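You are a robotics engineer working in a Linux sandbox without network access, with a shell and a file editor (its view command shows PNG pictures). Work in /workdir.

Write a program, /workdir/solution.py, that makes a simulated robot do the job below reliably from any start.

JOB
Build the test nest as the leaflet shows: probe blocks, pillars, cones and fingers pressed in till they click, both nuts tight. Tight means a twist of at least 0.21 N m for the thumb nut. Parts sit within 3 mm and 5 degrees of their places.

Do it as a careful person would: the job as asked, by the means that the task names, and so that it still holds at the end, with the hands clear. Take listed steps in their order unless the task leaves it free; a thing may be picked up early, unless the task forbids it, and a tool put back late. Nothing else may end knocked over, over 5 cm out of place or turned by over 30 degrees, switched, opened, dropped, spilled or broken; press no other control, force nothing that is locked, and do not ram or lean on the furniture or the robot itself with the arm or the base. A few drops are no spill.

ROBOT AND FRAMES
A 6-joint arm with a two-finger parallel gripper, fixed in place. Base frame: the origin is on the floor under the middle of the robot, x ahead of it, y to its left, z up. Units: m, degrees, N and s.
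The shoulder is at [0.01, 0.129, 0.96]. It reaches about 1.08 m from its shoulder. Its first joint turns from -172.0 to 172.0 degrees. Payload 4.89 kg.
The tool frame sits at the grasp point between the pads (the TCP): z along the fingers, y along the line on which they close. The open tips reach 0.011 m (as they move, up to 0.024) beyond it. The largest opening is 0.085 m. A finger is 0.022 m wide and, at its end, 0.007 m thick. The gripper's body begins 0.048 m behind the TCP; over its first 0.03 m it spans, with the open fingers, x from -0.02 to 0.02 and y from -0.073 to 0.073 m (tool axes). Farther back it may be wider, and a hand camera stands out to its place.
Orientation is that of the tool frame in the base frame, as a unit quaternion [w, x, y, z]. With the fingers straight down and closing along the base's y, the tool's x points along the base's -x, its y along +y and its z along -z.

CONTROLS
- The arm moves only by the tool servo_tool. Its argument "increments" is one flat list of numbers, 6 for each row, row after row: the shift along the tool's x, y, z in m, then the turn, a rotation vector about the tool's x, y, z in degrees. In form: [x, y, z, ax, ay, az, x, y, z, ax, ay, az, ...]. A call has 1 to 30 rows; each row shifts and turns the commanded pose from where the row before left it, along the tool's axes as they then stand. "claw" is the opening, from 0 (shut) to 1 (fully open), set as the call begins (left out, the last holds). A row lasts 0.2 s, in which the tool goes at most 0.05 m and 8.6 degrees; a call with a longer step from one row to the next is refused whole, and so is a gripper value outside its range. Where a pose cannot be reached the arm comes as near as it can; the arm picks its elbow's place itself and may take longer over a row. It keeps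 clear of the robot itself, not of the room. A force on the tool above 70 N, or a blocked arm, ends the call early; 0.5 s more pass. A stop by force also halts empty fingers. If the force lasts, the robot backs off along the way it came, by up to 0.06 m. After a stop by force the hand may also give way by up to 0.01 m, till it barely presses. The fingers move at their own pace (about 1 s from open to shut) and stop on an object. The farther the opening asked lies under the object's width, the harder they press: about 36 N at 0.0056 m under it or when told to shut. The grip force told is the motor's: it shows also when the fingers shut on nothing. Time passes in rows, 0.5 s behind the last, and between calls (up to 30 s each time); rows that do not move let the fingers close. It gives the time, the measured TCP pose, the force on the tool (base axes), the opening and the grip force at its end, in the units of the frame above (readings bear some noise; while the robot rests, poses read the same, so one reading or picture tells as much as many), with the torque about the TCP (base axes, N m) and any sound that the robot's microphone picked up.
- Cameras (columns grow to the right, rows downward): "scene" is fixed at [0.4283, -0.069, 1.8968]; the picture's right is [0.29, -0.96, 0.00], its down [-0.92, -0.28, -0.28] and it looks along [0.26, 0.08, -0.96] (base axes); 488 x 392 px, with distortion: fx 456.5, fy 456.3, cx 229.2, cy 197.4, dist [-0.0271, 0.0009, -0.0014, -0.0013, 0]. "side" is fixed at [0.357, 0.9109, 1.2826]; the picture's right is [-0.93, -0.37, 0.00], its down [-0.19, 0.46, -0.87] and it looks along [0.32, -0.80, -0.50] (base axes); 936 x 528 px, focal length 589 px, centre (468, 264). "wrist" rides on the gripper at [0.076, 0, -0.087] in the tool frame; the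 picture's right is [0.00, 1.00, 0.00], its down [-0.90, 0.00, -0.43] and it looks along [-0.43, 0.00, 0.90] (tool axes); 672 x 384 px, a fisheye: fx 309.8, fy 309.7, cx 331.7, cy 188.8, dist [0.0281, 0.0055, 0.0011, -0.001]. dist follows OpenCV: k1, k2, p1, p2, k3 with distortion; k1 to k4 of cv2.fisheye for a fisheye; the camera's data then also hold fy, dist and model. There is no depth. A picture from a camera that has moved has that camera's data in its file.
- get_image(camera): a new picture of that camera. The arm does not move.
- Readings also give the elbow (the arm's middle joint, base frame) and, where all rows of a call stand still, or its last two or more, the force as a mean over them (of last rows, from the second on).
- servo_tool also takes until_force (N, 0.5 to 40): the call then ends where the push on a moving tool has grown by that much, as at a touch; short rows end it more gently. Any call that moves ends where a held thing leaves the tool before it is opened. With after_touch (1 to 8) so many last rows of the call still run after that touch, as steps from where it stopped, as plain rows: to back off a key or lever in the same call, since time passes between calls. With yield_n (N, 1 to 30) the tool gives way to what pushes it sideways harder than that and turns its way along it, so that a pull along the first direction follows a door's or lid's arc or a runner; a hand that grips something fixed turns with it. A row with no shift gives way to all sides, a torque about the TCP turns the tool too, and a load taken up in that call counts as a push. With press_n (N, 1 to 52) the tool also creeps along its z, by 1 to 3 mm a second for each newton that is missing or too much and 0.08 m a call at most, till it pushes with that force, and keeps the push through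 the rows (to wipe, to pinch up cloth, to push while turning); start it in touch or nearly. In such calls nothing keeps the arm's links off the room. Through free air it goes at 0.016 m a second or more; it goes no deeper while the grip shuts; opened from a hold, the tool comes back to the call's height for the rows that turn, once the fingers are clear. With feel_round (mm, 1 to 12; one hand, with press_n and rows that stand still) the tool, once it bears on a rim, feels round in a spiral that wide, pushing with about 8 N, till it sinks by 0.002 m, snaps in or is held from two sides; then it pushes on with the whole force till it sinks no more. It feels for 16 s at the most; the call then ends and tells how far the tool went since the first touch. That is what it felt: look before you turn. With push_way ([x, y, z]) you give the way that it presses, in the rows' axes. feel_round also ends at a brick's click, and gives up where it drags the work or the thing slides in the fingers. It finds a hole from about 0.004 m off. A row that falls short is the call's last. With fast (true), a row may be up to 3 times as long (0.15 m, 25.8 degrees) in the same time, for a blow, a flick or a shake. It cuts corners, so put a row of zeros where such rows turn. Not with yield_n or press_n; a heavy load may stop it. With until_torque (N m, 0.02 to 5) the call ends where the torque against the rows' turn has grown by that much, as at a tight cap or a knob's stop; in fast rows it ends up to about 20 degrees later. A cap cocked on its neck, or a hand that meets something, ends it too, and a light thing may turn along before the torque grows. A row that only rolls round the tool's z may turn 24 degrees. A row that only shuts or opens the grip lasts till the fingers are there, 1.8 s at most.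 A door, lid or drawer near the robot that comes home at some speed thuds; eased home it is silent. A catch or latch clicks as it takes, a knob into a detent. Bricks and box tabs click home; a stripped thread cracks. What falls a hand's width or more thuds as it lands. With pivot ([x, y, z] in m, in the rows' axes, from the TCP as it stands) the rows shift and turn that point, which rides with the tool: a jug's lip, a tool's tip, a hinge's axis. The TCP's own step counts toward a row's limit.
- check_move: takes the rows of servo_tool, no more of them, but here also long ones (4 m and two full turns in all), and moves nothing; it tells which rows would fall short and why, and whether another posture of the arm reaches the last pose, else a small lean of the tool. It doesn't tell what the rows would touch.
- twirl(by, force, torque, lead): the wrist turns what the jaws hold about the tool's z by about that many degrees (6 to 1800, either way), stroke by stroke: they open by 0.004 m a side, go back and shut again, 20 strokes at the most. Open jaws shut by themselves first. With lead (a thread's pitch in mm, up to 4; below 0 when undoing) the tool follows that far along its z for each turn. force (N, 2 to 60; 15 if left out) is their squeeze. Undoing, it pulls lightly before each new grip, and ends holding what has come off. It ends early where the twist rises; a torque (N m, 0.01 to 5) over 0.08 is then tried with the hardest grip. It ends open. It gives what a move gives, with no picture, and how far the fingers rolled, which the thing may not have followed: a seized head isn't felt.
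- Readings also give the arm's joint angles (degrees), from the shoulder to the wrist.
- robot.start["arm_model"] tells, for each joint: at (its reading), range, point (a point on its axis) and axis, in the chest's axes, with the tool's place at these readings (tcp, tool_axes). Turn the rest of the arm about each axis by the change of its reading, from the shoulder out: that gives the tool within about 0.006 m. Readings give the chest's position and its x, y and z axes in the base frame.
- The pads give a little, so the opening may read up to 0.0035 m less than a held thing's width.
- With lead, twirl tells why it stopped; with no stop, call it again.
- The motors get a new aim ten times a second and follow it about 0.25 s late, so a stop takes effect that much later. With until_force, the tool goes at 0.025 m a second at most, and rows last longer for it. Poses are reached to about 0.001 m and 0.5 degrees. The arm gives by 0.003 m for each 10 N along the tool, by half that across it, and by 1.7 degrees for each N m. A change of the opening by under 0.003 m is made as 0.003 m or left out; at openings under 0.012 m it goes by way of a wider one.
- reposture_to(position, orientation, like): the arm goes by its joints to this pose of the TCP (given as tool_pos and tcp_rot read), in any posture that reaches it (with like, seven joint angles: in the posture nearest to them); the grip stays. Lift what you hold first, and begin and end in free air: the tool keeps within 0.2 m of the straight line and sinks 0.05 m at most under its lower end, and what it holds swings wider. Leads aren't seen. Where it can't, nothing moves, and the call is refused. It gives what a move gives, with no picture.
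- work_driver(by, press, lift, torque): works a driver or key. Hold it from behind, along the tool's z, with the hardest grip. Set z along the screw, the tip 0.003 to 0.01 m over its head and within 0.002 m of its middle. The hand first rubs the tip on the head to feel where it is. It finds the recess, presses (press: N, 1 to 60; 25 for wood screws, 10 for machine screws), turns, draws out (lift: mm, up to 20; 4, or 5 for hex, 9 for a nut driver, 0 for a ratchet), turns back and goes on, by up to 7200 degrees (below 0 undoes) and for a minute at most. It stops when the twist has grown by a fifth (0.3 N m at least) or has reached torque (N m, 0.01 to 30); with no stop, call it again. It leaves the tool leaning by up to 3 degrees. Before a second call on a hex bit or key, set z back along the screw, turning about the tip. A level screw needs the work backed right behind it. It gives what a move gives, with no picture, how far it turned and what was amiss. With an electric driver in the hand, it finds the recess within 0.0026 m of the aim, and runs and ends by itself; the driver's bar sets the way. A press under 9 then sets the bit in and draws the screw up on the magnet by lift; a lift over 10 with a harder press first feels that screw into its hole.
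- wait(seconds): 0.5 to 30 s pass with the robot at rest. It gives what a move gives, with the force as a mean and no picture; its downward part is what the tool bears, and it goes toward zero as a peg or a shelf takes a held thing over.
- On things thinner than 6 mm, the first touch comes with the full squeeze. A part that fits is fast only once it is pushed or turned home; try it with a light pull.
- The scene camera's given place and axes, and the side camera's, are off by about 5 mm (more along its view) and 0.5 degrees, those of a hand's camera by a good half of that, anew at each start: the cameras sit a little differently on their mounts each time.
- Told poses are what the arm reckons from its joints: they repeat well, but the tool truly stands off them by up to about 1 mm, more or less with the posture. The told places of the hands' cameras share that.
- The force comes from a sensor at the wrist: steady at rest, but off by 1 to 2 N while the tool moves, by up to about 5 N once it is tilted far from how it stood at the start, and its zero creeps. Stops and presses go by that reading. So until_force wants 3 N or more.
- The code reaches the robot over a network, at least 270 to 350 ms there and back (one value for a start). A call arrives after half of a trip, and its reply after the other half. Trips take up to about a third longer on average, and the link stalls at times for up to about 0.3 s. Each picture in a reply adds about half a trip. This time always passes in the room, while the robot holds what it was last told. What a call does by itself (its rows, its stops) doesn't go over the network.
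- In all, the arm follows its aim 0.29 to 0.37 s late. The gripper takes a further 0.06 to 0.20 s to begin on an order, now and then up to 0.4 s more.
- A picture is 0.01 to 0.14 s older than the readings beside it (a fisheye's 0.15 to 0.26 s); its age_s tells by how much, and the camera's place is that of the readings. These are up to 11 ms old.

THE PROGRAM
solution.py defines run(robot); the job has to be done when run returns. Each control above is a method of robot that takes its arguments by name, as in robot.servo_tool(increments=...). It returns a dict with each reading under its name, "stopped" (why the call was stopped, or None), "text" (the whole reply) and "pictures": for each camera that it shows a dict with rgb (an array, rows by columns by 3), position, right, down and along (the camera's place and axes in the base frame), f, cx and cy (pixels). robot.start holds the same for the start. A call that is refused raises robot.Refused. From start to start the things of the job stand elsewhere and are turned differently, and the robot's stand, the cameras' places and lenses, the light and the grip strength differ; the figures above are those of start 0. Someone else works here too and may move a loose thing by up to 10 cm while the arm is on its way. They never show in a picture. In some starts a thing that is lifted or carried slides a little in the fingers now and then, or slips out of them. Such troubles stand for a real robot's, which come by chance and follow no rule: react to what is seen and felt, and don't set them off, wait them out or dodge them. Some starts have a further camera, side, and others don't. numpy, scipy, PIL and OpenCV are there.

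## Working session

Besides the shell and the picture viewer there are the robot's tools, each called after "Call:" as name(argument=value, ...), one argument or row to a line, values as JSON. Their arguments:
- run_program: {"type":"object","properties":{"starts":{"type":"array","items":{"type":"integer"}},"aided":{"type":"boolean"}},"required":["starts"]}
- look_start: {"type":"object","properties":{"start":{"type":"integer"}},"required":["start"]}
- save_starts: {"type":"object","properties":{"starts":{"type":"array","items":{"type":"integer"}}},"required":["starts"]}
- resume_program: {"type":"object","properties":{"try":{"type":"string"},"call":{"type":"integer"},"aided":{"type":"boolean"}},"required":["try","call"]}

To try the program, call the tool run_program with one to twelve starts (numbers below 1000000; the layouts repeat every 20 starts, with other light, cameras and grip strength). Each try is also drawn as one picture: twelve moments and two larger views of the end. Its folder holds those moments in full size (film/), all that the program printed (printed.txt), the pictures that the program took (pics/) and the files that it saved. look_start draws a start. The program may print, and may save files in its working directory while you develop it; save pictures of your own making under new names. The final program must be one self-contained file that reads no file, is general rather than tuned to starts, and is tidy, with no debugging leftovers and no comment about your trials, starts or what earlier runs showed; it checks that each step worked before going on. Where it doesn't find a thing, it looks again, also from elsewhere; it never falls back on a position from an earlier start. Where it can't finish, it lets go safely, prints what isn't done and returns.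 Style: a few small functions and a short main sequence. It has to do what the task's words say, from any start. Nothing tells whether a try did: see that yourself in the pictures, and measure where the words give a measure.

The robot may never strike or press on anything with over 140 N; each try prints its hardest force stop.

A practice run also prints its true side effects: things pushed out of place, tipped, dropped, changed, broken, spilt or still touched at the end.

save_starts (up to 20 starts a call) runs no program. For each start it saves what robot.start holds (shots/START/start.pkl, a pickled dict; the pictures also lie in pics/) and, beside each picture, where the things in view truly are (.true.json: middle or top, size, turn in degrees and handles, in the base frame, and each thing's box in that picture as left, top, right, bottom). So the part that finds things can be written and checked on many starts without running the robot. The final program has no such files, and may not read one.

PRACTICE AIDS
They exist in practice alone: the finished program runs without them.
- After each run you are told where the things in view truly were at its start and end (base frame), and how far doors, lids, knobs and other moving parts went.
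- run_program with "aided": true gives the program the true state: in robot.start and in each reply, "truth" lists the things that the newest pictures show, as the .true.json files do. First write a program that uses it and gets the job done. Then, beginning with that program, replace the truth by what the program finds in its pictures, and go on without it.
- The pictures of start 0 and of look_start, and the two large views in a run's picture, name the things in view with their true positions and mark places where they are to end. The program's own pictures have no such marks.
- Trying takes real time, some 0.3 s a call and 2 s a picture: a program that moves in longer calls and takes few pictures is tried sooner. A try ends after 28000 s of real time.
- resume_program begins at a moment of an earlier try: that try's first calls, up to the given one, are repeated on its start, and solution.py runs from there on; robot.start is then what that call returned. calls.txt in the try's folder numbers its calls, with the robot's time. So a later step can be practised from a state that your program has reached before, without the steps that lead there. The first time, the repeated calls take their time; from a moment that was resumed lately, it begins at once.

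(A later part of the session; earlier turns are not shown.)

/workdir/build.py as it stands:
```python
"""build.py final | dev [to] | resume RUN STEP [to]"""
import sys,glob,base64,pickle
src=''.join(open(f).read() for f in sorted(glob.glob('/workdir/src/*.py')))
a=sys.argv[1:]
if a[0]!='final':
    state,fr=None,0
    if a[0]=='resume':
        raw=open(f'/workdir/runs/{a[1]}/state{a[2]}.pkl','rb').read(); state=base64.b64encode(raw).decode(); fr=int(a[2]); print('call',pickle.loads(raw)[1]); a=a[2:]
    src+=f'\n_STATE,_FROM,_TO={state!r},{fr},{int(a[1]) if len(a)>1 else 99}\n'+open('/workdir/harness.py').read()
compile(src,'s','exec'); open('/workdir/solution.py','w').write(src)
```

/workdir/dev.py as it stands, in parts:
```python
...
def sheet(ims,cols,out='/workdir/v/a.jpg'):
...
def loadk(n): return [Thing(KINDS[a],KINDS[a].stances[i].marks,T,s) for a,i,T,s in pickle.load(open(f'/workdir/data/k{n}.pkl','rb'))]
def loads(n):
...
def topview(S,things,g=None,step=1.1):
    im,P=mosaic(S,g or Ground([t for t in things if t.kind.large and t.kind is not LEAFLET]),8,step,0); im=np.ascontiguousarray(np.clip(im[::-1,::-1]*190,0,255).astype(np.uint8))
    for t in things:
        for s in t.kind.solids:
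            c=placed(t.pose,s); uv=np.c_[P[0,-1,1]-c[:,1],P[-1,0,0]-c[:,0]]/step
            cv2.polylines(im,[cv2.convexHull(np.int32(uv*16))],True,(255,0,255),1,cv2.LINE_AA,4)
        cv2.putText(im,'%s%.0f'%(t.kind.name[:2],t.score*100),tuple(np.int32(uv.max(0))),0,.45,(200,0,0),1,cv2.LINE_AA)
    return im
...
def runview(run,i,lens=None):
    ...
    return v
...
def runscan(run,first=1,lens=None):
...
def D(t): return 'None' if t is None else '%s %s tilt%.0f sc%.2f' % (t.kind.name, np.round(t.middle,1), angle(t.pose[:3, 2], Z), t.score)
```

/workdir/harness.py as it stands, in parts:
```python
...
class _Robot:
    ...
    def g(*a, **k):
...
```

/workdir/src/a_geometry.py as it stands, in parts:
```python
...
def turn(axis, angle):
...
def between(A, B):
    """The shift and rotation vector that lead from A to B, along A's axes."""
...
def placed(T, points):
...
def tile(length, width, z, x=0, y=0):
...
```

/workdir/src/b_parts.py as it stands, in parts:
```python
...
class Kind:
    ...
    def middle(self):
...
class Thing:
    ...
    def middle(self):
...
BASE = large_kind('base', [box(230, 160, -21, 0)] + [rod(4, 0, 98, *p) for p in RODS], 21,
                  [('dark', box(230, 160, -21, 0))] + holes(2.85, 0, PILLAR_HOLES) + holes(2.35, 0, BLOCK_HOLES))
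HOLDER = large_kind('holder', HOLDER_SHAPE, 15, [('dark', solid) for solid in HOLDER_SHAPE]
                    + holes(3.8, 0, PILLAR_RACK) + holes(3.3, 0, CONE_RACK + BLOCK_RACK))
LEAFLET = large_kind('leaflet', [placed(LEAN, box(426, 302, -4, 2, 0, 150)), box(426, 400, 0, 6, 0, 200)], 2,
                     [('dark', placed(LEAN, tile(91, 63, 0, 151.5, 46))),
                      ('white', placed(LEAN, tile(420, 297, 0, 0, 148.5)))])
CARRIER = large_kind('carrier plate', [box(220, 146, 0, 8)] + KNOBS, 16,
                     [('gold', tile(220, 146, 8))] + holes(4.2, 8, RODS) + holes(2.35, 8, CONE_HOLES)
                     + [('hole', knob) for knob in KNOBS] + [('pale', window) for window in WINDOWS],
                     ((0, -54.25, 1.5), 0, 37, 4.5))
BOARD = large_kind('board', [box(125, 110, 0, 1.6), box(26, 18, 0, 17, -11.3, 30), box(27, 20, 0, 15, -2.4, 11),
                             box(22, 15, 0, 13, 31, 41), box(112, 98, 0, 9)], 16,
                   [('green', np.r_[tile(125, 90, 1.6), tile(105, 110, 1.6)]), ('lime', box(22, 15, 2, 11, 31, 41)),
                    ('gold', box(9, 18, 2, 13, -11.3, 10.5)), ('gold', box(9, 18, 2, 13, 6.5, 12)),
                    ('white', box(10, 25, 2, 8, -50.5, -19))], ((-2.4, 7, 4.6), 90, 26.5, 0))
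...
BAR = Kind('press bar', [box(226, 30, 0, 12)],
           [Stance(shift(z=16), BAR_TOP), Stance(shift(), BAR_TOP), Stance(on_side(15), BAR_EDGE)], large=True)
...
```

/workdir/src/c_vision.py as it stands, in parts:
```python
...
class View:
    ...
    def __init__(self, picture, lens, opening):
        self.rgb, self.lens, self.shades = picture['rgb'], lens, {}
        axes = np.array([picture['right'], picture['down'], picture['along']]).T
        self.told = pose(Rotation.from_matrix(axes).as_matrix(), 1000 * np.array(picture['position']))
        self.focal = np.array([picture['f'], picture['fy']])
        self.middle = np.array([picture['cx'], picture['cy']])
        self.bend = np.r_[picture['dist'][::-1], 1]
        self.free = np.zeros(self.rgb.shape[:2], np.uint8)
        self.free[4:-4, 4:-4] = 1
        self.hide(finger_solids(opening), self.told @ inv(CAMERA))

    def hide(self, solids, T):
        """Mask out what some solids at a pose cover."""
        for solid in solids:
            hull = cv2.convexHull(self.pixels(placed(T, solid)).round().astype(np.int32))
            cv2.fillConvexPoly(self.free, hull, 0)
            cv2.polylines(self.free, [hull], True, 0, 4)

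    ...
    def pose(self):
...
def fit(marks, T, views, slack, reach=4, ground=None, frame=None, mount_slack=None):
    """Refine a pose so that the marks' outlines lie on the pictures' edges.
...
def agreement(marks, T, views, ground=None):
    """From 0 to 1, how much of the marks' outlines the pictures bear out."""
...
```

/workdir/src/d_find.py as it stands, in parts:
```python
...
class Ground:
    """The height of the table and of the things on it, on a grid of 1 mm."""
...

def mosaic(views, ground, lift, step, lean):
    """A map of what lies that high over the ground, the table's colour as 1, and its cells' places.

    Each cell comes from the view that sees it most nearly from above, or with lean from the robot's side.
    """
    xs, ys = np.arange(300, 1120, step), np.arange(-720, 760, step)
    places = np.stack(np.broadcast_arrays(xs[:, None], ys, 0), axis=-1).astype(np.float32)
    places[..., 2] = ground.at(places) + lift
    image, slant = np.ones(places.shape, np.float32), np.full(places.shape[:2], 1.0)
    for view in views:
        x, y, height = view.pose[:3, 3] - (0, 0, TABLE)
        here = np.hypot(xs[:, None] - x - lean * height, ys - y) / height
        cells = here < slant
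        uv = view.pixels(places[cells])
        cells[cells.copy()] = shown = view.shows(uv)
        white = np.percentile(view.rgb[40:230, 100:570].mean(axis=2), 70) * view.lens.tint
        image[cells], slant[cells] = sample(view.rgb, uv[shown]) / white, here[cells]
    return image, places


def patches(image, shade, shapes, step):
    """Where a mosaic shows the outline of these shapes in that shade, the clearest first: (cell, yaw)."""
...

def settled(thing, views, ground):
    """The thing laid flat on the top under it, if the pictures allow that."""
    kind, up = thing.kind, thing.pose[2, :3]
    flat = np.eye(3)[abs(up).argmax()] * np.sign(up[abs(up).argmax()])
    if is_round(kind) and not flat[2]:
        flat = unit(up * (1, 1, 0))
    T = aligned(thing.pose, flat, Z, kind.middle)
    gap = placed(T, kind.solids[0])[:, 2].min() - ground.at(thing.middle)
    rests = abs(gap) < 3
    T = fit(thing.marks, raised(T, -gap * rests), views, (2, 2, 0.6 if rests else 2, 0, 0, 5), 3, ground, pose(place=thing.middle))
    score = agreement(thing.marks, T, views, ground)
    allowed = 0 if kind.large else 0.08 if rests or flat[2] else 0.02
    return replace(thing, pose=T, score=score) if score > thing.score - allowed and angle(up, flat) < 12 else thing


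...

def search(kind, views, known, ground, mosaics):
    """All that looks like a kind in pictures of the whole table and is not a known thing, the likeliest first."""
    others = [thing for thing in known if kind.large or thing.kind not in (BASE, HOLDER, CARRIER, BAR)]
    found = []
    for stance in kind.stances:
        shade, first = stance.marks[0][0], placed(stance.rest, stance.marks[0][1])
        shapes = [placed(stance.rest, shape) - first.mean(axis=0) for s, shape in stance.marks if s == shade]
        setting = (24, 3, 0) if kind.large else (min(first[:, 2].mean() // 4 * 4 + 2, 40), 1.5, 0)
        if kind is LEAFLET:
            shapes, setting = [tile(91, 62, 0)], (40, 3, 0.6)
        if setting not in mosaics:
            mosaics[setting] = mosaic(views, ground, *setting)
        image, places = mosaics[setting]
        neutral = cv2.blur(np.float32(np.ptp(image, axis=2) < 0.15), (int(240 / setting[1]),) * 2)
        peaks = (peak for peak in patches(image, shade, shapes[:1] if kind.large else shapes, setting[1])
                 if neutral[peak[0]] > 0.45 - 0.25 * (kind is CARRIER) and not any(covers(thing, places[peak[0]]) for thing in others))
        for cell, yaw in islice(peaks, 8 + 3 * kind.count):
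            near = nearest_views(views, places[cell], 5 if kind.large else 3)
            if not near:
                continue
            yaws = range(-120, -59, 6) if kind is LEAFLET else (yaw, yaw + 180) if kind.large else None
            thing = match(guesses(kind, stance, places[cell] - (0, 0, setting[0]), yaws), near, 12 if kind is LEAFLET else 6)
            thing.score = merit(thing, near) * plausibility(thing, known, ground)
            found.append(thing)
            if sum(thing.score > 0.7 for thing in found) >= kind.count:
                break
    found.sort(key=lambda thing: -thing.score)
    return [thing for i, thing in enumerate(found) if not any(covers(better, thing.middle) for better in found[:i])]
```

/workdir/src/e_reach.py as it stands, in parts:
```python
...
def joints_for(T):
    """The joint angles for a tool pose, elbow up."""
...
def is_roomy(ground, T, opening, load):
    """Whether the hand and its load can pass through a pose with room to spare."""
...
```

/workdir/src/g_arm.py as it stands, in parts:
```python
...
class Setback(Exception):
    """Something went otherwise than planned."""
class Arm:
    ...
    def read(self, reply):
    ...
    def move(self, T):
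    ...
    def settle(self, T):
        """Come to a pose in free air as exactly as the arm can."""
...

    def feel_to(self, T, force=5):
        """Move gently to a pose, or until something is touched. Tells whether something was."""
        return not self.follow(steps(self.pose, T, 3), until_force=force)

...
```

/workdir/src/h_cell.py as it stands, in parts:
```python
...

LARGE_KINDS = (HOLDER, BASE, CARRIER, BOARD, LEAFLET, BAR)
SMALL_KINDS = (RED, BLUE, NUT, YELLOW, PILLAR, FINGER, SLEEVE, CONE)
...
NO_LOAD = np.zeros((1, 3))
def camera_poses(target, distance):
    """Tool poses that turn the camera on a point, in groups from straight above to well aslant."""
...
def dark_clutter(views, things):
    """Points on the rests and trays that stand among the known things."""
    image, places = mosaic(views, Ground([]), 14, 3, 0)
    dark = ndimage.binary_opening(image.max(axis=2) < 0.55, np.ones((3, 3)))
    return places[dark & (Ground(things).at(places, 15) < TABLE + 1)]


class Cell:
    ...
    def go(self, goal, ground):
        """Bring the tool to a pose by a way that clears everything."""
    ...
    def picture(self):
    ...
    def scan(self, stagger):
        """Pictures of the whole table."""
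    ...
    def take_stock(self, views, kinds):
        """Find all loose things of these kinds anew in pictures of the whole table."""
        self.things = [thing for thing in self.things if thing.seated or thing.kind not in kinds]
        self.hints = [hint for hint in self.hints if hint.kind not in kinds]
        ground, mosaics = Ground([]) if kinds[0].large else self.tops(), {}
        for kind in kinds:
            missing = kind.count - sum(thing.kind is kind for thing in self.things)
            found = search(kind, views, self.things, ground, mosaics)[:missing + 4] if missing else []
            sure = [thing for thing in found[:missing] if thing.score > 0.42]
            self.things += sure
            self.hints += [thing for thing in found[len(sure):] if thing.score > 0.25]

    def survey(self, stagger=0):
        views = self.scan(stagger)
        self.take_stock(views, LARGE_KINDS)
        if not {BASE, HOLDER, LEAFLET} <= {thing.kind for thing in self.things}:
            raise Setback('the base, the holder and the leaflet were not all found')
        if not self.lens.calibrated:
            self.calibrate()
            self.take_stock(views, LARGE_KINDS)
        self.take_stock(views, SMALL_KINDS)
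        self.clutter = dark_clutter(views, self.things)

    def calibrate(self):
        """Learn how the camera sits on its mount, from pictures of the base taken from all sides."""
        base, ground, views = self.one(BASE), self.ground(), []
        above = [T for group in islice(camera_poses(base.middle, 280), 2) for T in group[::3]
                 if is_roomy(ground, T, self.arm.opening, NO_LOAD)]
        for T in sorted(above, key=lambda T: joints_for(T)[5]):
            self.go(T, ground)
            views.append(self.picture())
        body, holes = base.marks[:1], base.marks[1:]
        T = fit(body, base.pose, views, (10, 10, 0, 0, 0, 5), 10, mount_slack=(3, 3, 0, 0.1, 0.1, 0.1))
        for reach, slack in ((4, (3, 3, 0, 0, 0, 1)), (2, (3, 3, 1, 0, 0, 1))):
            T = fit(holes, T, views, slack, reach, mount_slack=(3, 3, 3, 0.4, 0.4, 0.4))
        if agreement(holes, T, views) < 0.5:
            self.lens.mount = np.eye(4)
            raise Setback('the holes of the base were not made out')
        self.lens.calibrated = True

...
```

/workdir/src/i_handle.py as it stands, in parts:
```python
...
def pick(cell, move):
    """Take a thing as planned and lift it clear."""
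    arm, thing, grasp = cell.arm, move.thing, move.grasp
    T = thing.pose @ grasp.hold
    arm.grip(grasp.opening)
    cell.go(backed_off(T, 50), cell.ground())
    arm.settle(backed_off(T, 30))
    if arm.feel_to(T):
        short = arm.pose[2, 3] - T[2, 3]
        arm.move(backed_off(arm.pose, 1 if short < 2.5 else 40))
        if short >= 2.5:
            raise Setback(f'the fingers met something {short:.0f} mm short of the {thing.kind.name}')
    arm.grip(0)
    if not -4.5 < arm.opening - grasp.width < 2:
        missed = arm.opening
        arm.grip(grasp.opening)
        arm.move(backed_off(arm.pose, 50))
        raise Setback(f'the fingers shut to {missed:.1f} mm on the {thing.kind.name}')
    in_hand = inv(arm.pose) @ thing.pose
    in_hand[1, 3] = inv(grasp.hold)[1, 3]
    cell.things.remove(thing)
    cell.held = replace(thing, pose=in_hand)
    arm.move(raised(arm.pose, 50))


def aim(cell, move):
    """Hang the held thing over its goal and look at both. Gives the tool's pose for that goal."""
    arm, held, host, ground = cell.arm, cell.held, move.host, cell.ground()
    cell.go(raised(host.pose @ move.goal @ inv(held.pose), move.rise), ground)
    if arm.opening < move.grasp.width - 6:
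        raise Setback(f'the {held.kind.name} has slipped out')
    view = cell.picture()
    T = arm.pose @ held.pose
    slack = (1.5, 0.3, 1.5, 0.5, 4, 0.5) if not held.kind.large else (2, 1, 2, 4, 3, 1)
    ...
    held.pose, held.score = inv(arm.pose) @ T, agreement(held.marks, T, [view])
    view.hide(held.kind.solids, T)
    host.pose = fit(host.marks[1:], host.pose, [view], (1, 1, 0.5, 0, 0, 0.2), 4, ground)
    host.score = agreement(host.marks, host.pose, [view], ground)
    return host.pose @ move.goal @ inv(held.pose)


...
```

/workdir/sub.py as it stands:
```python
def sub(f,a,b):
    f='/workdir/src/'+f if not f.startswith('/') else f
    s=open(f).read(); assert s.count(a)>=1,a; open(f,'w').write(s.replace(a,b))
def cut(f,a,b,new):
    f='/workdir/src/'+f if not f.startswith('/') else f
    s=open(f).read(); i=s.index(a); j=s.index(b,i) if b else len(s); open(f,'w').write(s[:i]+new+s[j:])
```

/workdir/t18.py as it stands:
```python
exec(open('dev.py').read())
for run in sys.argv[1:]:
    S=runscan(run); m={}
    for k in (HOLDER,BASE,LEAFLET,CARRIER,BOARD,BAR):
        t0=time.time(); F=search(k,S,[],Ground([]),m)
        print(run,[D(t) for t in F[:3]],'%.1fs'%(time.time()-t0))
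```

```bash
cd /workdir; export OMP_NUM_THREADS=1 OPENBLAS_NUM_THREADS=1
cat > t19.py <<'EOF'
exec(open('dev.py').read())
ims=[]
for run in sys.argv[1:]:
    S=runscan(run)
    im,P=mosaic(S,Ground([]),40,2,0.6); ims.append(np.clip(im[::-1,::-1]*190,0,255).astype(np.uint8))
    im,P=mosaic(S,Ground([]),20,2,0); ims.append(np.clip(im[::-1,::-1]*190,0,255).astype(np.uint8))
sheet(ims,2)
EOF
python t19.py 010_start21 010_start34; python - <<'EOF'
exec(open('/workdir/dev.py').read())
for n in range(20):
    K=loadk(n+100); L=[t for t in K if t.kind is LEAFLET][0]; B=[t for t in K if t.kind is BASE][0]; H=[t for t in K if t.kind is HOLDER][0]
    print(n, L.pose[:3,3].round(), between(B.pose,L.pose).round(), between(B.pose,H.pose).round(), 'base',B.pose[:3,3].round(), np.degrees(np.arctan2(B.pose[1,0],B.pose[0,0])).round())
EOF
```

```text
0 [914.  71. 742.] [  21. -146.  -19.    0.    0. -177.] [ 299.   77.   -6.    0.   -0. -177.] base [767.  56. 761.] 88.0
1 [849. 171. 742.] [  55. -207.  -19.    0.   -0.  169.] [301.  30.  -6.  -0.  -0. 178.] base [644. 109. 761.] 92.0
2 [913. -20. 742.] [-134.   -4.  -19.    0.   -0.   86.] [  53. -299.   -6.    0.   -0.   86.] base [780. -34. 761.] -176.0
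3 [954.  66. 742.] [  4. 210. -19.  -0.  -0.  -1.] [-274.  -56.   -6.    0.    0.    4.] base [744.  83. 761.] -94.0
4 [834. -48. 742.] [-21. 213. -19.  -0.  -0.  -1.] [-287.   -6.   -6.   -0.   -0.   -2.] base [622. -76. 761.] -88.0
5 [896. 124. 742.] [-87. 184. -19.  -0.  -0.  -3.] [-288.  -43.   -6.   -0.    0.   -4.] base [718.  25. 761.] -86.0
6 [836.  17. 742.] [ 97. 151. -19.  -0.  -0.   2.] [-258.  -61.   -6.   -0.    0.   -4.] base [680. 105. 761.] -87.0
7 [856.   9. 742.] [-30. 201. -19.  -0.  -0. -14.] [-280.  -50.   -6.    0.   -0.    0.] base [655. -21. 761.] -90.0
8 [811. 103. 742.] [  8. 222. -19.  -0.  -0.   5.] [-285.  -47.   -6.   -0.    0.    3.] base [590. 122. 761.] -93.0
9 [953.  45. 742.] [-91. 173. -19.  -0.  -0. -18.] [-314.  -68.   -6.   -0.    0.   -1.] base [782. -50. 761.] -89.0
10 [785. 215. 742.] [-76. 166. -19.  -0.  -0. -12.] [-314.  -17.   -6.   -0.    0.  -12.] base [639. 106. 761.] -78.0
11 [984. -87. 742.] [ 16. 179. -19.  -0.  -0.  -5.] [-280.  -50.   -6.    0.    0.    0.] base [804. -70. 761.] -90.0
12 [894. 172. 742.] [-64. 185. -19.   0.  -0. -20.] [-309.    6.   -6.    0.    0.  -16.] base [733.  60. 761.] -74.0
13 [ 901. -139.  742.] [ 40. 207. -19.  -0.   0.   9.] [-293.  -59.   -6.   -0.   -0.    3.] base [696. -88. 761.] -93.0
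14 [936. 137. 742.] [  92. -156.  -19.   -0.    0. -178.] [ 312.   80.   -6.    0.   -0. -179.] base [778.  49. 761.] 89.0
15 [835. 117. 742.] [-36. 179. -19.  -0.  -0.  -1.] [-280.  -50.   -6.   -0.    0.    0.] base [656.  81. 761.] -90.0
16 [815. 204. 742.] [-97. 136. -19.  -0.  -0.   7.] [-283.  -93.   -6.    0.    0.    6.] base [670. 120. 761.] -96.0
17 [1003.   35.  742.] [-37. 223. -19.  -0.  -0.  -8.] [-303.  -36.   -6.   -0.    0.    2.] base [779.   7. 761.] -92.0
18 [795.  74. 742.] [ 19. 179. -19.  -0.  -0. -11.] [-287.  -35.   -6.   -0.    0.   -5.] base [615.  77. 761.] -85.0
19 [783. -81. 742.] [ -3. 146. -19.  -0.  -0. -13.] [-305.  -68.   -6.    0.    0.   -3.] base [638. -91. 761.] -87.0
```

View /workdir/v/a.jpg

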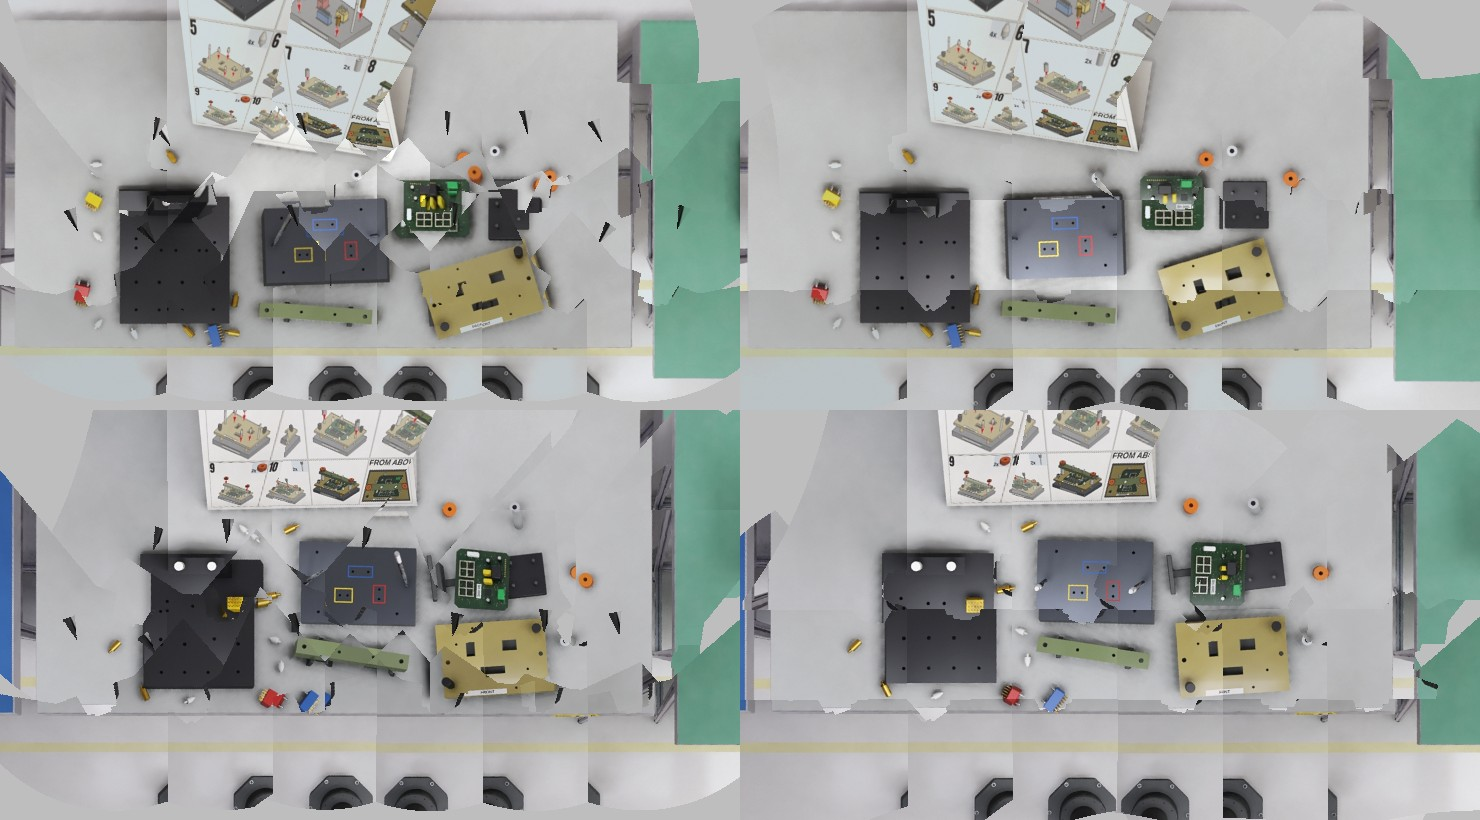

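```bash
cd /workdir; export OMP_NUM_THREADS=1 OPENBLAS_NUM_THREADS=1
cat > t20.py <<'EOF'
exec(open('dev.py').read())
run='010_start36'
v=runview(run,29); lens=v.lens; K=v.things
V=[runview(run,i,lens) for i in range(1,30)]
B=[t for t in K if t.kind is BASE][0]; H=[t for t in K if t.kind is HOLDER][0]
print('mount',between(np.eye(4),lens.mount)); m0=lens.mount.copy()
for i in range(18,29):
    for t in (B,H):
        T=fit(t.marks[1:],t.pose,[V[i]],(3,3,0,0,0,0),4); a=agreement(t.marks[1:],T,[V[i]])
        if a>.3: print(i+1,t.kind.name,(T-t.pose)[:3,3],'%.2f'%a,'cam',V[i].pose[:3,3].round(),V[i].pose[:3,2])
for name,t,VV in (('cal',B,V[18:26]),('cal+scan',B,V[:26]),('H scan',H,V[:18]),('H all',H,V),('H close',H,V[26:])):
    lens.mount=m0; T=t.pose
    for k in range(3): T=fit(t.marks[1:],T,VV,(3,3,1,0,0,1),2,mount_slack=(3,3,3,.4,.4,.4))
    print(name,between(np.eye(4),lens.mount),(T-t.pose)[:3,3],agreement(t.marks[1:],T,VV))
EOF
python t20.py; grep -n -B3 -A12 "move red" runs/010_start36/out.txt | cut -c1-200; python show.py 010_start36 29 h0
```

```text
mount [0.28 0.76 0.46 0.09 0.16 0.01]
19 base [ 0.62 -0.12  0.  ] 0.94 cam [ 607.  110. 1025.] [ 0.18  0.17 -0.97]
20 base [ 0.27 -0.27  0.  ] 0.94 cam [ 665.  120. 1031.] [-0.03  0.13 -0.99]
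21 base [0.53 0.09 0.  ] 0.94 cam [ 610.  110. 1024.] [ 0.33  0.06 -0.94]
21 holder [-0.79  1.08  0.  ] 0.80 cam [ 610.  110. 1024.] [ 0.33  0.06 -0.94]
22 base [ 0.37 -0.02  0.  ] 0.95 cam [ 667.  120. 1030.] [ 0.13  0.03 -0.99]
22 holder [-0.66  0.92  0.  ] 0.82 cam [ 667.  120. 1030.] [ 0.13  0.03 -0.99]
23 base [0.51 0.07 0.  ] 0.94 cam [ 608.  109. 1024.] [ 0.23 -0.1  -0.97]
24 base [ 0.27 -0.09  0.  ] 0.94 cam [ 667.  120. 1030.] [ 0.02 -0.14 -0.99]
25 base [0.49 0.13 0.  ] 0.94 cam [ 609.  108. 1023.] [ 0.07  0.01 -1.  ]
25 holder [-0.51  0.56  0.  ] 0.79 cam [ 609.  108. 1023.] [ 0.07  0.01 -1.  ]
26 base [ 0.14 -0.05  0.  ] 0.94 cam [ 665.  119. 1031.] [-0.13 -0.03 -0.99]
26 holder [-0.95  0.59  0.  ] 0.82 cam [ 665.  119. 1031.] [-0.13 -0.03 -0.99]
27 holder [ 0.83 -0.31  0.  ] 0.51 cam [567. 593. 925.] [-0.04 -0.13 -0.99]
28 holder [-1.09 -0.9   0.  ] 0.41 cam [630. 574. 923.] [-0.03 -0.14 -0.99]
29 holder [ 0.69 -4.17  0.  ] 0.66 cam [632. 617. 800.] [ 0.01 -0.97 -0.26]
cal [0.27 0.98 0.05 0.12 0.16 0.01] [ 0.26 -0.04  1.29] 0.9772966
cal+scan [ 0.42  1.35 -0.47  0.18  0.12  0.12] [ 0.18 -0.04  1.66] 0.92084473
H scan [0.58 0.82 1.11 0.13 0.09 0.1 ] [-0.03  0.07  0.17] 0.8444649
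H all [ 0.51  1.02 -0.2   0.13  0.1   0.11] [-0.06  0.08  1.52] 0.8250498
H close [ 0.77 -0.09 -0.78  0.15  0.19  0.42] [-0.05  0.1   0.15] 0.7773616
56-   - c56 t130 n14  p[554.  548.7 819.4] F[0.6, -1.1, -0.8] M[0.18, 0.08, 0.05] o0.0  mean force: [0.56, -0.46, -0.85]
57-   - c58 t132 n4  p[619.5 529.1 817.6] F[0.7, -1.0, -0.8] M[0.14, 0.09, 0.07] o0.0  mean force: [1.03, -1.01, -0.95]
58-  inspect p28 red block [598.1 583.1 748.4] tilt100 yaw-7 sc1.02 -> red block [599.9 582.3 749.5] tilt90 yaw-8 sc0.79
59:  move red block set_down goal [-75.  30.   0.] up1.0 w32 worth0.84 short0.9 spread5 pick tilt40 cam0.6 slant50 at [612.  580.5 764.6]
60-   - c60 t135 n1 {'claw': np.float64(39.0)} p[619.3 529.3 817.7] F[0.7, -0.9, -0.8] M[0.14, 0.08, 0.06] o38.7  mean force: [0.64, -0.88, -0.83]
61-   . c61 t140 n15  p[610.8 580.3 815.1] F[0.0, -0.6, -2.1] M[0.09, 0.13, -0.05] o38.7  
62-   . c62 t141 n1  p[612.9 581.2 794.4] F[-0.3, 0.1, -2.1] M[0.02, 0.09, 0.0] o38.7  
63-   . c63 t142 n1  p[611.5 580.  794.8] F[-0.2, -0.2, -1.8] M[0.05, 0.1, -0.03] o38.7  
64-   . c64 t143 n1  p[613.2 580.7 795.2] F[-0.4, -0.4, -2.1] M[0.06, 0.1, -0.05] o38.7  
65-   - c65 t146 n11 {'until_force': 5} p[611.7 580.7 764.6] F[-0.2, -0.3, -1.2] M[0.06, 0.12, -0.02] o38.7  
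66-   - c66 t148 n1 {'claw': 0.0} p[611.9 580.7 765.3] F[0.2, -0.1, 0.2] M[0.06, 0.09, -0.03] o32.1  mean force: [0.08, -0.35, -0.47]
67-   . c67 t149 n2  p[610.4 580.6 814.4] F[-0.1, -0.3, -1.9] M[0.04, 0.11, -0.04] o32.1  
68-   . c68 t154 n19  p[633.7 501.4 801.6] F[-1.0, 3.4, -1.4] M[-0.41, -0.08, 0.05] o32.1  
69-  aim p29 held [-1.6  0.  -1.  -0.   1.5  0.1] sc0.75 host [ 1.7 -0.6  0.9 -0.   0.  -0. ] sc0.63 T [632.6 500.3 776.3]
70-   . c70 t156 n1  p[633.1 500.6 790.7] F[-1.1, 3.9, -1.4] M[-0.46, -0.09, 0.07] o32.1  
71-   . c71 t157 n1  p[632.3 499.8 789.8] F[-1.1, 4.0, -1.6] M[-0.47, -0.09, 0.06] o32.1  
```

View /workdir/v/a.jpg

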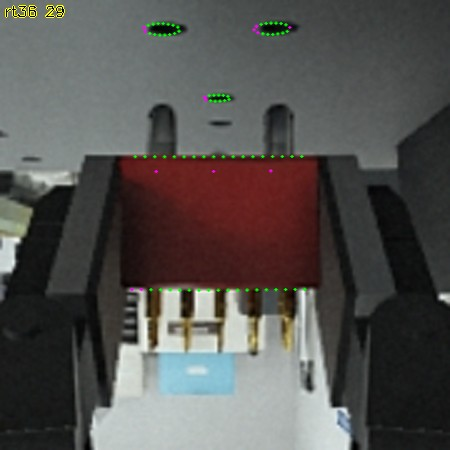

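```bash
cd /workdir; export OMP_NUM_THREADS=1 OPENBLAS_NUM_THREADS=1
cat > e1.py <<'EOF'
from sub import *
sub('d_find.py','def mosaic(views, ground, lift, step, lean):','def mosaic(views, ground, lift, step):')
sub('d_find.py','''sees it most nearly from above, or with lean from the robot's side.''','''sees it most nearly from above.''')
sub('d_find.py','np.arange(300, 1120, step)','np.arange(340, 1120, step)')
sub('d_find.py','xs[:, None] - x - lean * height','xs[:, None] - x')
sub('d_find.py','(24, 3, 0) if','(24, 3) if')
sub('d_find.py','40), 1.5, 0)','40), 1.5)')
sub('d_find.py','(40, 3, 0.6)','(40, 3)')
sub('h_cell.py','14, 3, 0)','14, 3)')
sub('/workdir/dev.py','8,step,0)','8,step)')
sub('c_vision.py','''        self.free = np.zeros(self.rgb.shape[:2], np.uint8)
        self.free[4:-4, 4:-4] = 1
''','''        self.free = np.zeros(self.rgb.shape[:2], np.uint8)
        self.free[4:-4, 4:-4] = norm(np.mgrid[4:self.rgb.shape[0] - 4, 4:self.rgb.shape[1] - 4].T - self.middle[::-1], axis=2).T < 350
''')
sub('c_vision.py','cv2.polylines(self.free, [hull], True, 0, 4)','cv2.polylines(self.free, [hull], True, 0, 4 if self.lens.calibrated else 30)')
sub('h_cell.py','if thing.score > 0.42]','if thing.score > (0.42 if self.lens.calibrated else 0.2)]')
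cut('h_cell.py','        views = self.scan(stagger)','    def calibrate','''        views = self.scan(stagger)
        if not self.lens.calibrated:
            self.take_stock(views, FIXTURES)
            self.calibrate()
        self.take_stock(views, LARGE_KINDS)
        self.take_stock(views, SMALL_KINDS)
        self.clutter = dark_clutter(views, self.things)

''')
sub('h_cell.py','''LARGE_KINDS = (HOLDER, BASE, CARRIER, BOARD, LEAFLET, BAR)''','''FIXTURES = (HOLDER, BASE, LEAFLET)
LARGE_KINDS = FIXTURES + (CARRIER, BOARD, BAR)''')
sub('h_cell.py','''            self.things += sure
''','''            if missing and not sure and kind in FIXTURES:
                raise Setback(f'the {kind.name} was not found')
            self.things += sure
''')
cut('h_cell.py','        above = [T for group','        if agreement(holes','''        above = [T for distance, lean, first in ((230, 0, 0), (300, 2, 1))
                 for T in list(camera_poses(base.middle, distance))[lean][first:12:3]
                 if is_roomy(ground, T, self.arm.opening, NO_LOAD)]
        for T in sorted(above, key=lambda T: joints_for(T)[5]):
            self.go(T, ground)
            views.append(self.picture())
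        body, holes = base.marks[:1], base.marks[1:]
        T = fit(body, base.pose, views, (10, 10, 0, 0, 0, 5), 10, mount_slack=(3, 3, 0, 0.1, 0.1, 0.1))
        for reach in (4, 2, 2):
            T = fit(holes, T, views, (3, 3, 0, 0, 0, 1), reach, mount_slack=(3, 3, 3, 0.4, 0.4, 0.4))
            T = max(T, T @ turn(Z, 180), key=lambda T: agreement(holes, T, views))
''')
cut('g_arm.py','    def settle','    def feel_to','')
sub('i_handle.py','arm.settle(','arm.move(')
cut('i_handle.py','    view.hide(held.kind','    return host.pose','')
EOF
python e1.py; python - <<'EOF'
exec(open('/workdir/dev.py').read())
for r in ('010_start21','010_start34','010_start36'):
    for i in (3,9):
        v=runview(r,i); g=v.rgb.max(2); yy,xx=np.mgrid[:384,:672]; rr=np.hypot(xx-v.middle[0],yy-v.middle[1])
        print(r,v.focal,v.middle,[(k,int(np.median(g[(rr>k)&(rr<k+5)]))) for k in range(320,385,8) if ((rr>k)&(rr<k+5)).any()])
EOF
sed -i 's/mosaic(S,Ground(\[\]),40,2,0.6)/mosaic(S,Ground([]),40,2)/;s/20,2,0)/20,2)/' t19.py; python t18.py 010_start34 | grep leaf & python t18.py 010_start21 010_start36 009_start36 | grep -i "leaf\|bar" > o2.txt; wait; cat o2.txt
```

```text
010_start21 [309.8 309.7] [331.7 188.8] [(320, 222), (328, 221), (336, 224), (344, 213), (352, 210), (360, 116), (368, 0), (376, 0), (384, 0)]
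010_start21 [309.8 309.7] [331.7 188.8] [(320, 186), (328, 187), (336, 175), (344, 164), (352, 199), (360, 69), (368, 0), (376, 0), (384, 1)]
010_start34 [309.8 309.7] [331.7 188.8] [(320, 189), (328, 189), (336, 186), (344, 187), (352, 185), (360, 66), (368, 0), (376, 0), (384, 0)]
010_start34 [309.8 309.7] [331.7 188.8] [(320, 205), (328, 205), (336, 185), (344, 182), (352, 183), (360, 66), (368, 0), (376, 0), (384, 0)]
010_start36 [309.8 309.7] [331.7 188.8] [(320, 194), (328, 196), (336, 203), (344, 218), (352, 222), (360, 55), (368, 1), (376, 1), (384, 1)]
010_start36 [309.8 309.7] [331.7 188.8] [(320, 194), (328, 191), (336, 190), (344, 192), (352, 191), (360, 42), (368, 1), (376, 1), (384, 1)]
010_start34 ['leaflet [1021.2  133.   871.4] tilt0 sc0.58', 'leaflet [886.6 -50.6 871.4] tilt0 sc0.23', 'leaflet [873.8 305.1 871.4] tilt0 sc0.16'] 3.2s
010_start21 ['leaflet [542.  625.4 871.4] tilt0 sc0.29', 'leaflet [ 732.9 -102.8  871.4] tilt0 sc0.22', 'leaflet [1168.6  646.4  871.4] tilt0 sc0.15'] 2.8s
010_start21 ['press bar [494.3 123.6 762.4] tilt0 sc0.77', 'press bar [ 412.3 -160.5  755.4] tilt88 sc0.50'] 2.6s
010_start36 ['leaflet [702.6  74.7 871.4] tilt0 sc0.34', 'leaflet [758.1 555.4 871.4] tilt0 sc0.33', 'leaflet [541.4 626.8 871.4] tilt0 sc0.30'] 2.4s
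010_start36 ['press bar [498.6 129.6 762.4] tilt1 sc0.82', 'press bar [ 412.4 -155.2  754.8] tilt91 sc0.38'] 2.6sTraceback (most recent call last):
  File "/workdir/t18.py", line 3, in <module>
    S=runscan(run); m={}
  File "<string>", line 66, in runscan
  File "<string>", line 59, in runview
IndexError: list index out of range
```

```bash
cd /workdir; export OMP_NUM_THREADS=1 OPENBLAS_NUM_THREADS=1
cat > t21.py <<'EOF'
exec(open('dev.py').read())
ims=[]
for run in sys.argv[1:]:
    S=runscan(run)
    im,P=mosaic(S,Ground([]),40,3); ims.append(cv2.resize(np.clip(im[::-1,::-1]*190,0,255).astype(np.uint8),None,fx=1.4,fy=1.4))
    for d in (32,45,62):
        print(d,[(P[c][:2].tolist(),int(y)) for c,y in patches(im,'dark',[tile(91,d,0)],3) if P[c][0]>700][:12])
    ims.append(cv2.resize(S[15].rgb,ims[0].shape[1::-1]))
sheet(ims,2)
EOF
python t21.py 010_start21 010_start36
```

```text
32 [([847.0, 21.0], 87), ([733.0, 402.0], 79), ([1000.0, -492.0], 0), ([865.0, 120.0], 72), ([844.0, -3.0], 79), ([733.0, 474.0], 94), ([730.0, 348.0], 87), ([748.0, -258.0], 87), ([763.0, -96.0], 79), ([817.0, 744.0], 0), ([703.0, -147.0], 0), ([757.0, -138.0], 87)]
45 [([757.0, -138.0], 89), ([754.0, -93.0], 89), ([868.0, -522.0], 0), ([733.0, 396.0], 75), ([850.0, 21.0], 82), ([904.0, -522.0], 0), ([1000.0, -498.0], 0), ([754.0, -114.0], 89), ([853.0, -522.0], 0), ([934.0, 117.0], 62), ([703.0, -138.0], 179), ([715.0, 420.0], 96)]
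62 [([712.0, 420.0], 82), ([712.0, -246.0], 0), ([733.0, -258.0], 95), ([1108.0, 471.0], 88), ([712.0, -264.0], 0), ([757.0, -135.0], 57), ([1108.0, 444.0], 88), ([757.0, -96.0], 76), ([736.0, 387.0], 63), ([979.0, 312.0], 57), ([733.0, -75.0], 171), ([859.0, 21.0], 82)]
32 [([841.0, 54.0], 94), ([736.0, 402.0], 87), ([1006.0, -489.0], 0), ([838.0, 156.0], 79), ([751.0, -123.0], 79), ([841.0, 30.0], 94), ([754.0, -93.0], 87), ([907.0, 201.0], 72), ([748.0, -240.0], 87), ([733.0, 348.0], 87), ([721.0, -156.0], 7), ([703.0, -240.0], 87)]
45 [([751.0, -123.0], 89), ([850.0, 54.0], 89), ([850.0, -522.0], 0), ([868.0, -522.0], 0), ([751.0, -93.0], 96), ([745.0, 402.0], 89), ([1006.0, -495.0], 0), ([739.0, 426.0], 103), ([820.0, -522.0], 0), ([931.0, -519.0], 0), ([712.0, 399.0], 89), ([1015.0, 384.0], 41)]
62 [([718.0, 399.0], 88), ([730.0, -240.0], 95), ([718.0, 420.0], 88), ([1015.0, 375.0], 63), ([706.0, 18.0], 177), ([712.0, -249.0], 6), ([1108.0, 471.0], 88), ([742.0, -126.0], 95), ([871.0, 162.0], 171), ([733.0, -60.0], 0), ([715.0, 348.0], 88), ([829.0, 54.0], 88)]
```

View /workdir/v/a.jpg

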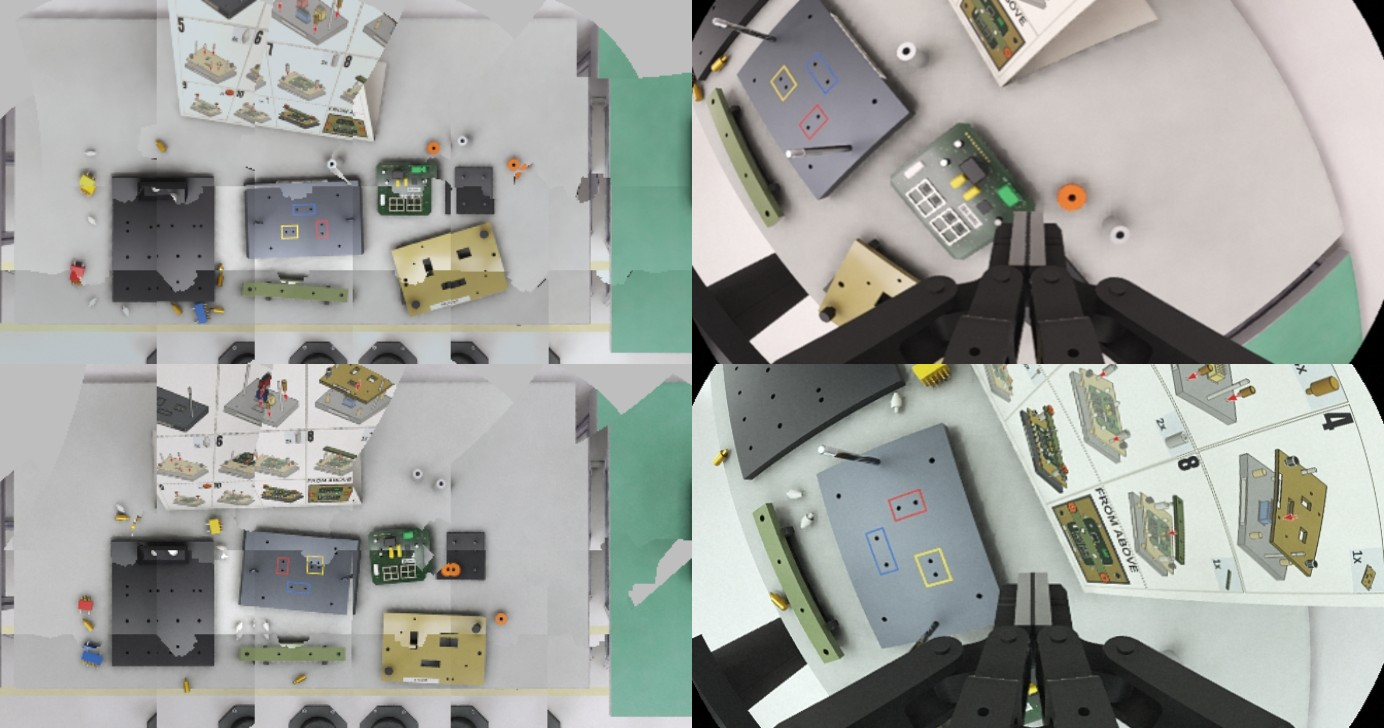

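```bash
cd /workdir; export OMP_NUM_THREADS=1 OPENBLAS_NUM_THREADS=1
sed -i 's/\[tile(91, 62, 0)\]/[tile(91, 37, 0)]/' src/d_find.py
cat > t22.py <<'EOF'
exec(open('dev.py').read())
for a in sys.argv[1:]:
    if '_' in a: S=runscan(a); ref=''
    else:
        V,S=loads(int(a)); V[0].lens.mount=np.eye(4); ref=[t for t in loadk(int(a)+100) if t.kind is LEAFLET][0].middle.round()
    F=search(LEAFLET,S,[],Ground([]),{}); print(a,ref,[D(t)[8:] for t in F[:2]],flush=True)
EOF
python t22.py 0 1 2 3 4 5 6 7 8 9 010_start21 010_start36 > o1.txt & python t22.py 10 11 12 13 14 15 16 17 18 19 010_start34 > o2.txt; wait; cat o1.txt o2.txt; python build.py dev 8
```

```text
0 [990.  72. 871.] ['[ 833.9 -153.1  871.4] tilt0 sc0.33', '[494.2 355.3 871.4] tilt0 sc0.23']
1 [924. 159. 871.] ['[920.5 159.  871.4] tilt0 sc0.70', '[795.2 -95.4 871.4] tilt0 sc0.25']
2 [989. -20. 871.] ['[ 832.  -247.9  871.4] tilt0 sc0.34', '[525.8 327.5 871.4] tilt0 sc0.22']
3 [1030.   61.  871.] ['[862.4 583.3 871.4] tilt0 sc0.20', '[909.1  37.6 871.4] tilt0 sc0.19']
4 [910. -47. 871.] ['[907.  -47.9 871.4] tilt0 sc0.66', '[ 791.8 -294.5  871.4] tilt0 sc0.24']
5 [972. 125. 871.] ['[967.8 124.3 871.4] tilt0 sc0.77', '[342.6 -81.8 871.4] tilt0 sc0.11']
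6 [912.  25. 871.] ['[916.7  24.4 871.4] tilt0 sc0.64', '[ 747.9 -449.8  871.3] tilt0 sc0.19']
7 [930.  -9. 871.] ['[930.   -8.6 871.4] tilt0 sc0.68', '[ 786.1 -260.5  871.4] tilt0 sc0.24']
8 [887. 106. 871.] ['[886.7 101.  871.4] tilt0 sc0.60', '[663.5  28.5 871.4] tilt0 sc0.30']
9 [1025.   23.  871.] ['[1024.8   23.6  871.4] tilt0 sc0.67', '[408.8 -85.3 871.4] tilt0 sc0.18']
010_start21  ['[921.  158.5 871.4] tilt0 sc0.75']
010_start36  ['[887.3 206.8 871.4] tilt0 sc0.82']
10 [861. 216. 871.] ['[861.9 214.5 871.4] tilt0 sc0.62', '[ 679.5 -106.5  871.4] tilt0 sc0.30']
11 [1059.  -94.  871.] ['[1060.6  -89.2  871.4] tilt0 sc0.66', '[684.2 293.8 871.4] tilt0 sc0.33']
12 [970. 167. 871.] ['[973.5 168.7 871.4] tilt0 sc0.70']
13 [ 976. -131.  871.] ['[708.3 -17.7 871.4] tilt0 sc0.24', '[410.  -88.7 871.4] tilt0 sc0.20']
14 [1012.  139.  871.] ['[1070.1  193.1  871.4] tilt0 sc0.25', '[497.8 359.6 871.4] tilt0 sc0.24']
15 [911. 116. 871.] ['[909.5 115.1 871.4] tilt0 sc0.74']
16 [890. 206. 871.] ['[887.5 205.6 871.4] tilt0 sc0.66', '[790.9 561.1 871.4] tilt0 sc0.21']
17 [1078.   21.  871.] ['[1076.1   20.4  871.4] tilt0 sc0.71', '[691.4 517.7 871.4] tilt0 sc0.31']
18 [871.  65. 871.] ['[873.8  64.9 871.4] tilt0 sc0.70']
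19 [858. -93. 871.] ['[858.6 -91.3 871.4] tilt0 sc0.71', '[731.8 364.7 871.4] tilt0 sc0.27']
010_start34  ['[1021.2  133.1  871.4] tilt0 sc0.58', '[765.5 123.9 871.4] tilt0 sc0.25']
```

```bash
cd /workdir; export OMP_NUM_THREADS=1 OPENBLAS_NUM_THREADS=1
cat > e1.py <<'EOF'
from sub import *
cut('d_find.py','def search(','        if setting not in','''def templates(kind):
    """How a kind shows in a mosaic: (stance, shapes, that mosaic's lift and step)."""
    if kind is LEAFLET:
        yield from ((kind.stances[0], [tile(91, depth, 0)], (40, 3)) for depth in (35, 55))
        return
    for stance in kind.stances:
        shade, first = stance.marks[0][0], placed(stance.rest, stance.marks[0][1])
        shapes = [placed(stance.rest, shape) - first.mean(axis=0) for s, shape in stance.marks if s == shade]
        lift = min(first[:, 2].mean() // 4 * 4 + 2, 40)
        yield (stance, shapes[:1], (24, 3)) if kind.large else (stance, shapes, (lift, 1.5))


def search(kind, views, known, ground, mosaics):
    """All that looks like a kind in pictures of the whole table and is not a known thing, the likeliest first."""
    others = [thing for thing in known if kind.large or thing.kind not in (BASE, HOLDER, CARRIER, BAR)]
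    found = []
    for stance, shapes, setting in templates(kind):
''')
sub('d_find.py','patches(image, shade, shapes[:1] if kind.large else shapes, setting[1])','patches(image, stance.marks[0][0], shapes, setting[1])')
EOF
python e1.py
python t22.py 0 1 2 3 4 5 6 7 8 9 010_start21 010_start36 > o1.txt & python t22.py 10 11 12 13 14 15 16 17 18 19 010_start34 > o2.txt; wait; cat o1.txt o2.txt | cut -c1-70; python build.py dev 8
```

```text
0 [990.  72. 871.] ['[990.4  69.8 871.4] tilt0 sc0.75', '[ 817.4 -148.
1 [924. 159. 871.] ['[920.5 159.  871.4] tilt0 sc0.70', '[808.8  66.1 
2 [989. -20. 871.] ['[991.3 -21.8 871.4] tilt0 sc0.74', '[ 832.1 -247.
3 [1030.   61.  871.] ['[1032.1   61.   871.4] tilt0 sc0.94', '[861.6 
4 [910. -47. 871.] ['[907.  -47.9 871.4] tilt0 sc0.66', '[ 791.8 -294.
5 [972. 125. 871.] ['[967.8 124.3 871.4] tilt0 sc0.77', '[ 783.  -197.
6 [912.  25. 871.] ['[916.8  24.4 871.4] tilt0 sc0.64', '[642.9 326.8 
7 [930.  -9. 871.] ['[930.   -8.6 871.4] tilt0 sc0.68', '[ 786.1 -260.
8 [887. 106. 871.] ['[886.7 101.  871.4] tilt0 sc0.60', '[662.1  44.4 
9 [1025.   23.  871.] ['[1024.8   23.6  871.4] tilt0 sc0.67', '[645.4 
010_start21  ['[921.  158.5 871.4] tilt0 sc0.75', '[ 732.9 -102.9  871
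010_start36  ['[887.3 206.8 871.4] tilt0 sc0.82', '[758.4 555.1 871.4]
10 [861. 216. 871.] ['[862.  214.5 871.4] tilt0 sc0.62', '[ 679.5 -106
11 [1059.  -94.  871.] ['[1060.7  -89.3  871.4] tilt0 sc0.66', '[684.2
12 [970. 167. 871.] ['[973.5 168.7 871.4] tilt0 sc0.70', '[845.  -12. 
13 [ 976. -131.  871.] ['[ 968.5 -126.8  871.4] tilt0 sc0.54', '[600.6
14 [1012.  139.  871.] ['[1011.4  137.9  871.4] tilt0 sc0.91', '[497.8
15 [911. 116. 871.] ['[909.5 115.1 871.4] tilt0 sc0.74']
16 [890. 206. 871.] ['[887.5 205.6 871.4] tilt0 sc0.66', '[796.6  87.2
17 [1078.   21.  871.] ['[1076.1   20.4  871.4] tilt0 sc0.71', '[498.7
18 [871.  65. 871.] ['[873.8  64.9 871.4] tilt0 sc0.70', '[ 696.  -144
19 [858. -93. 871.] ['[858.6 -91.3 871.4] tilt0 sc0.71', '[731.8 364.7
010_start34  ['[1021.1  133.1  871.4] tilt0 sc0.58', '[765.5 123.9 871
```

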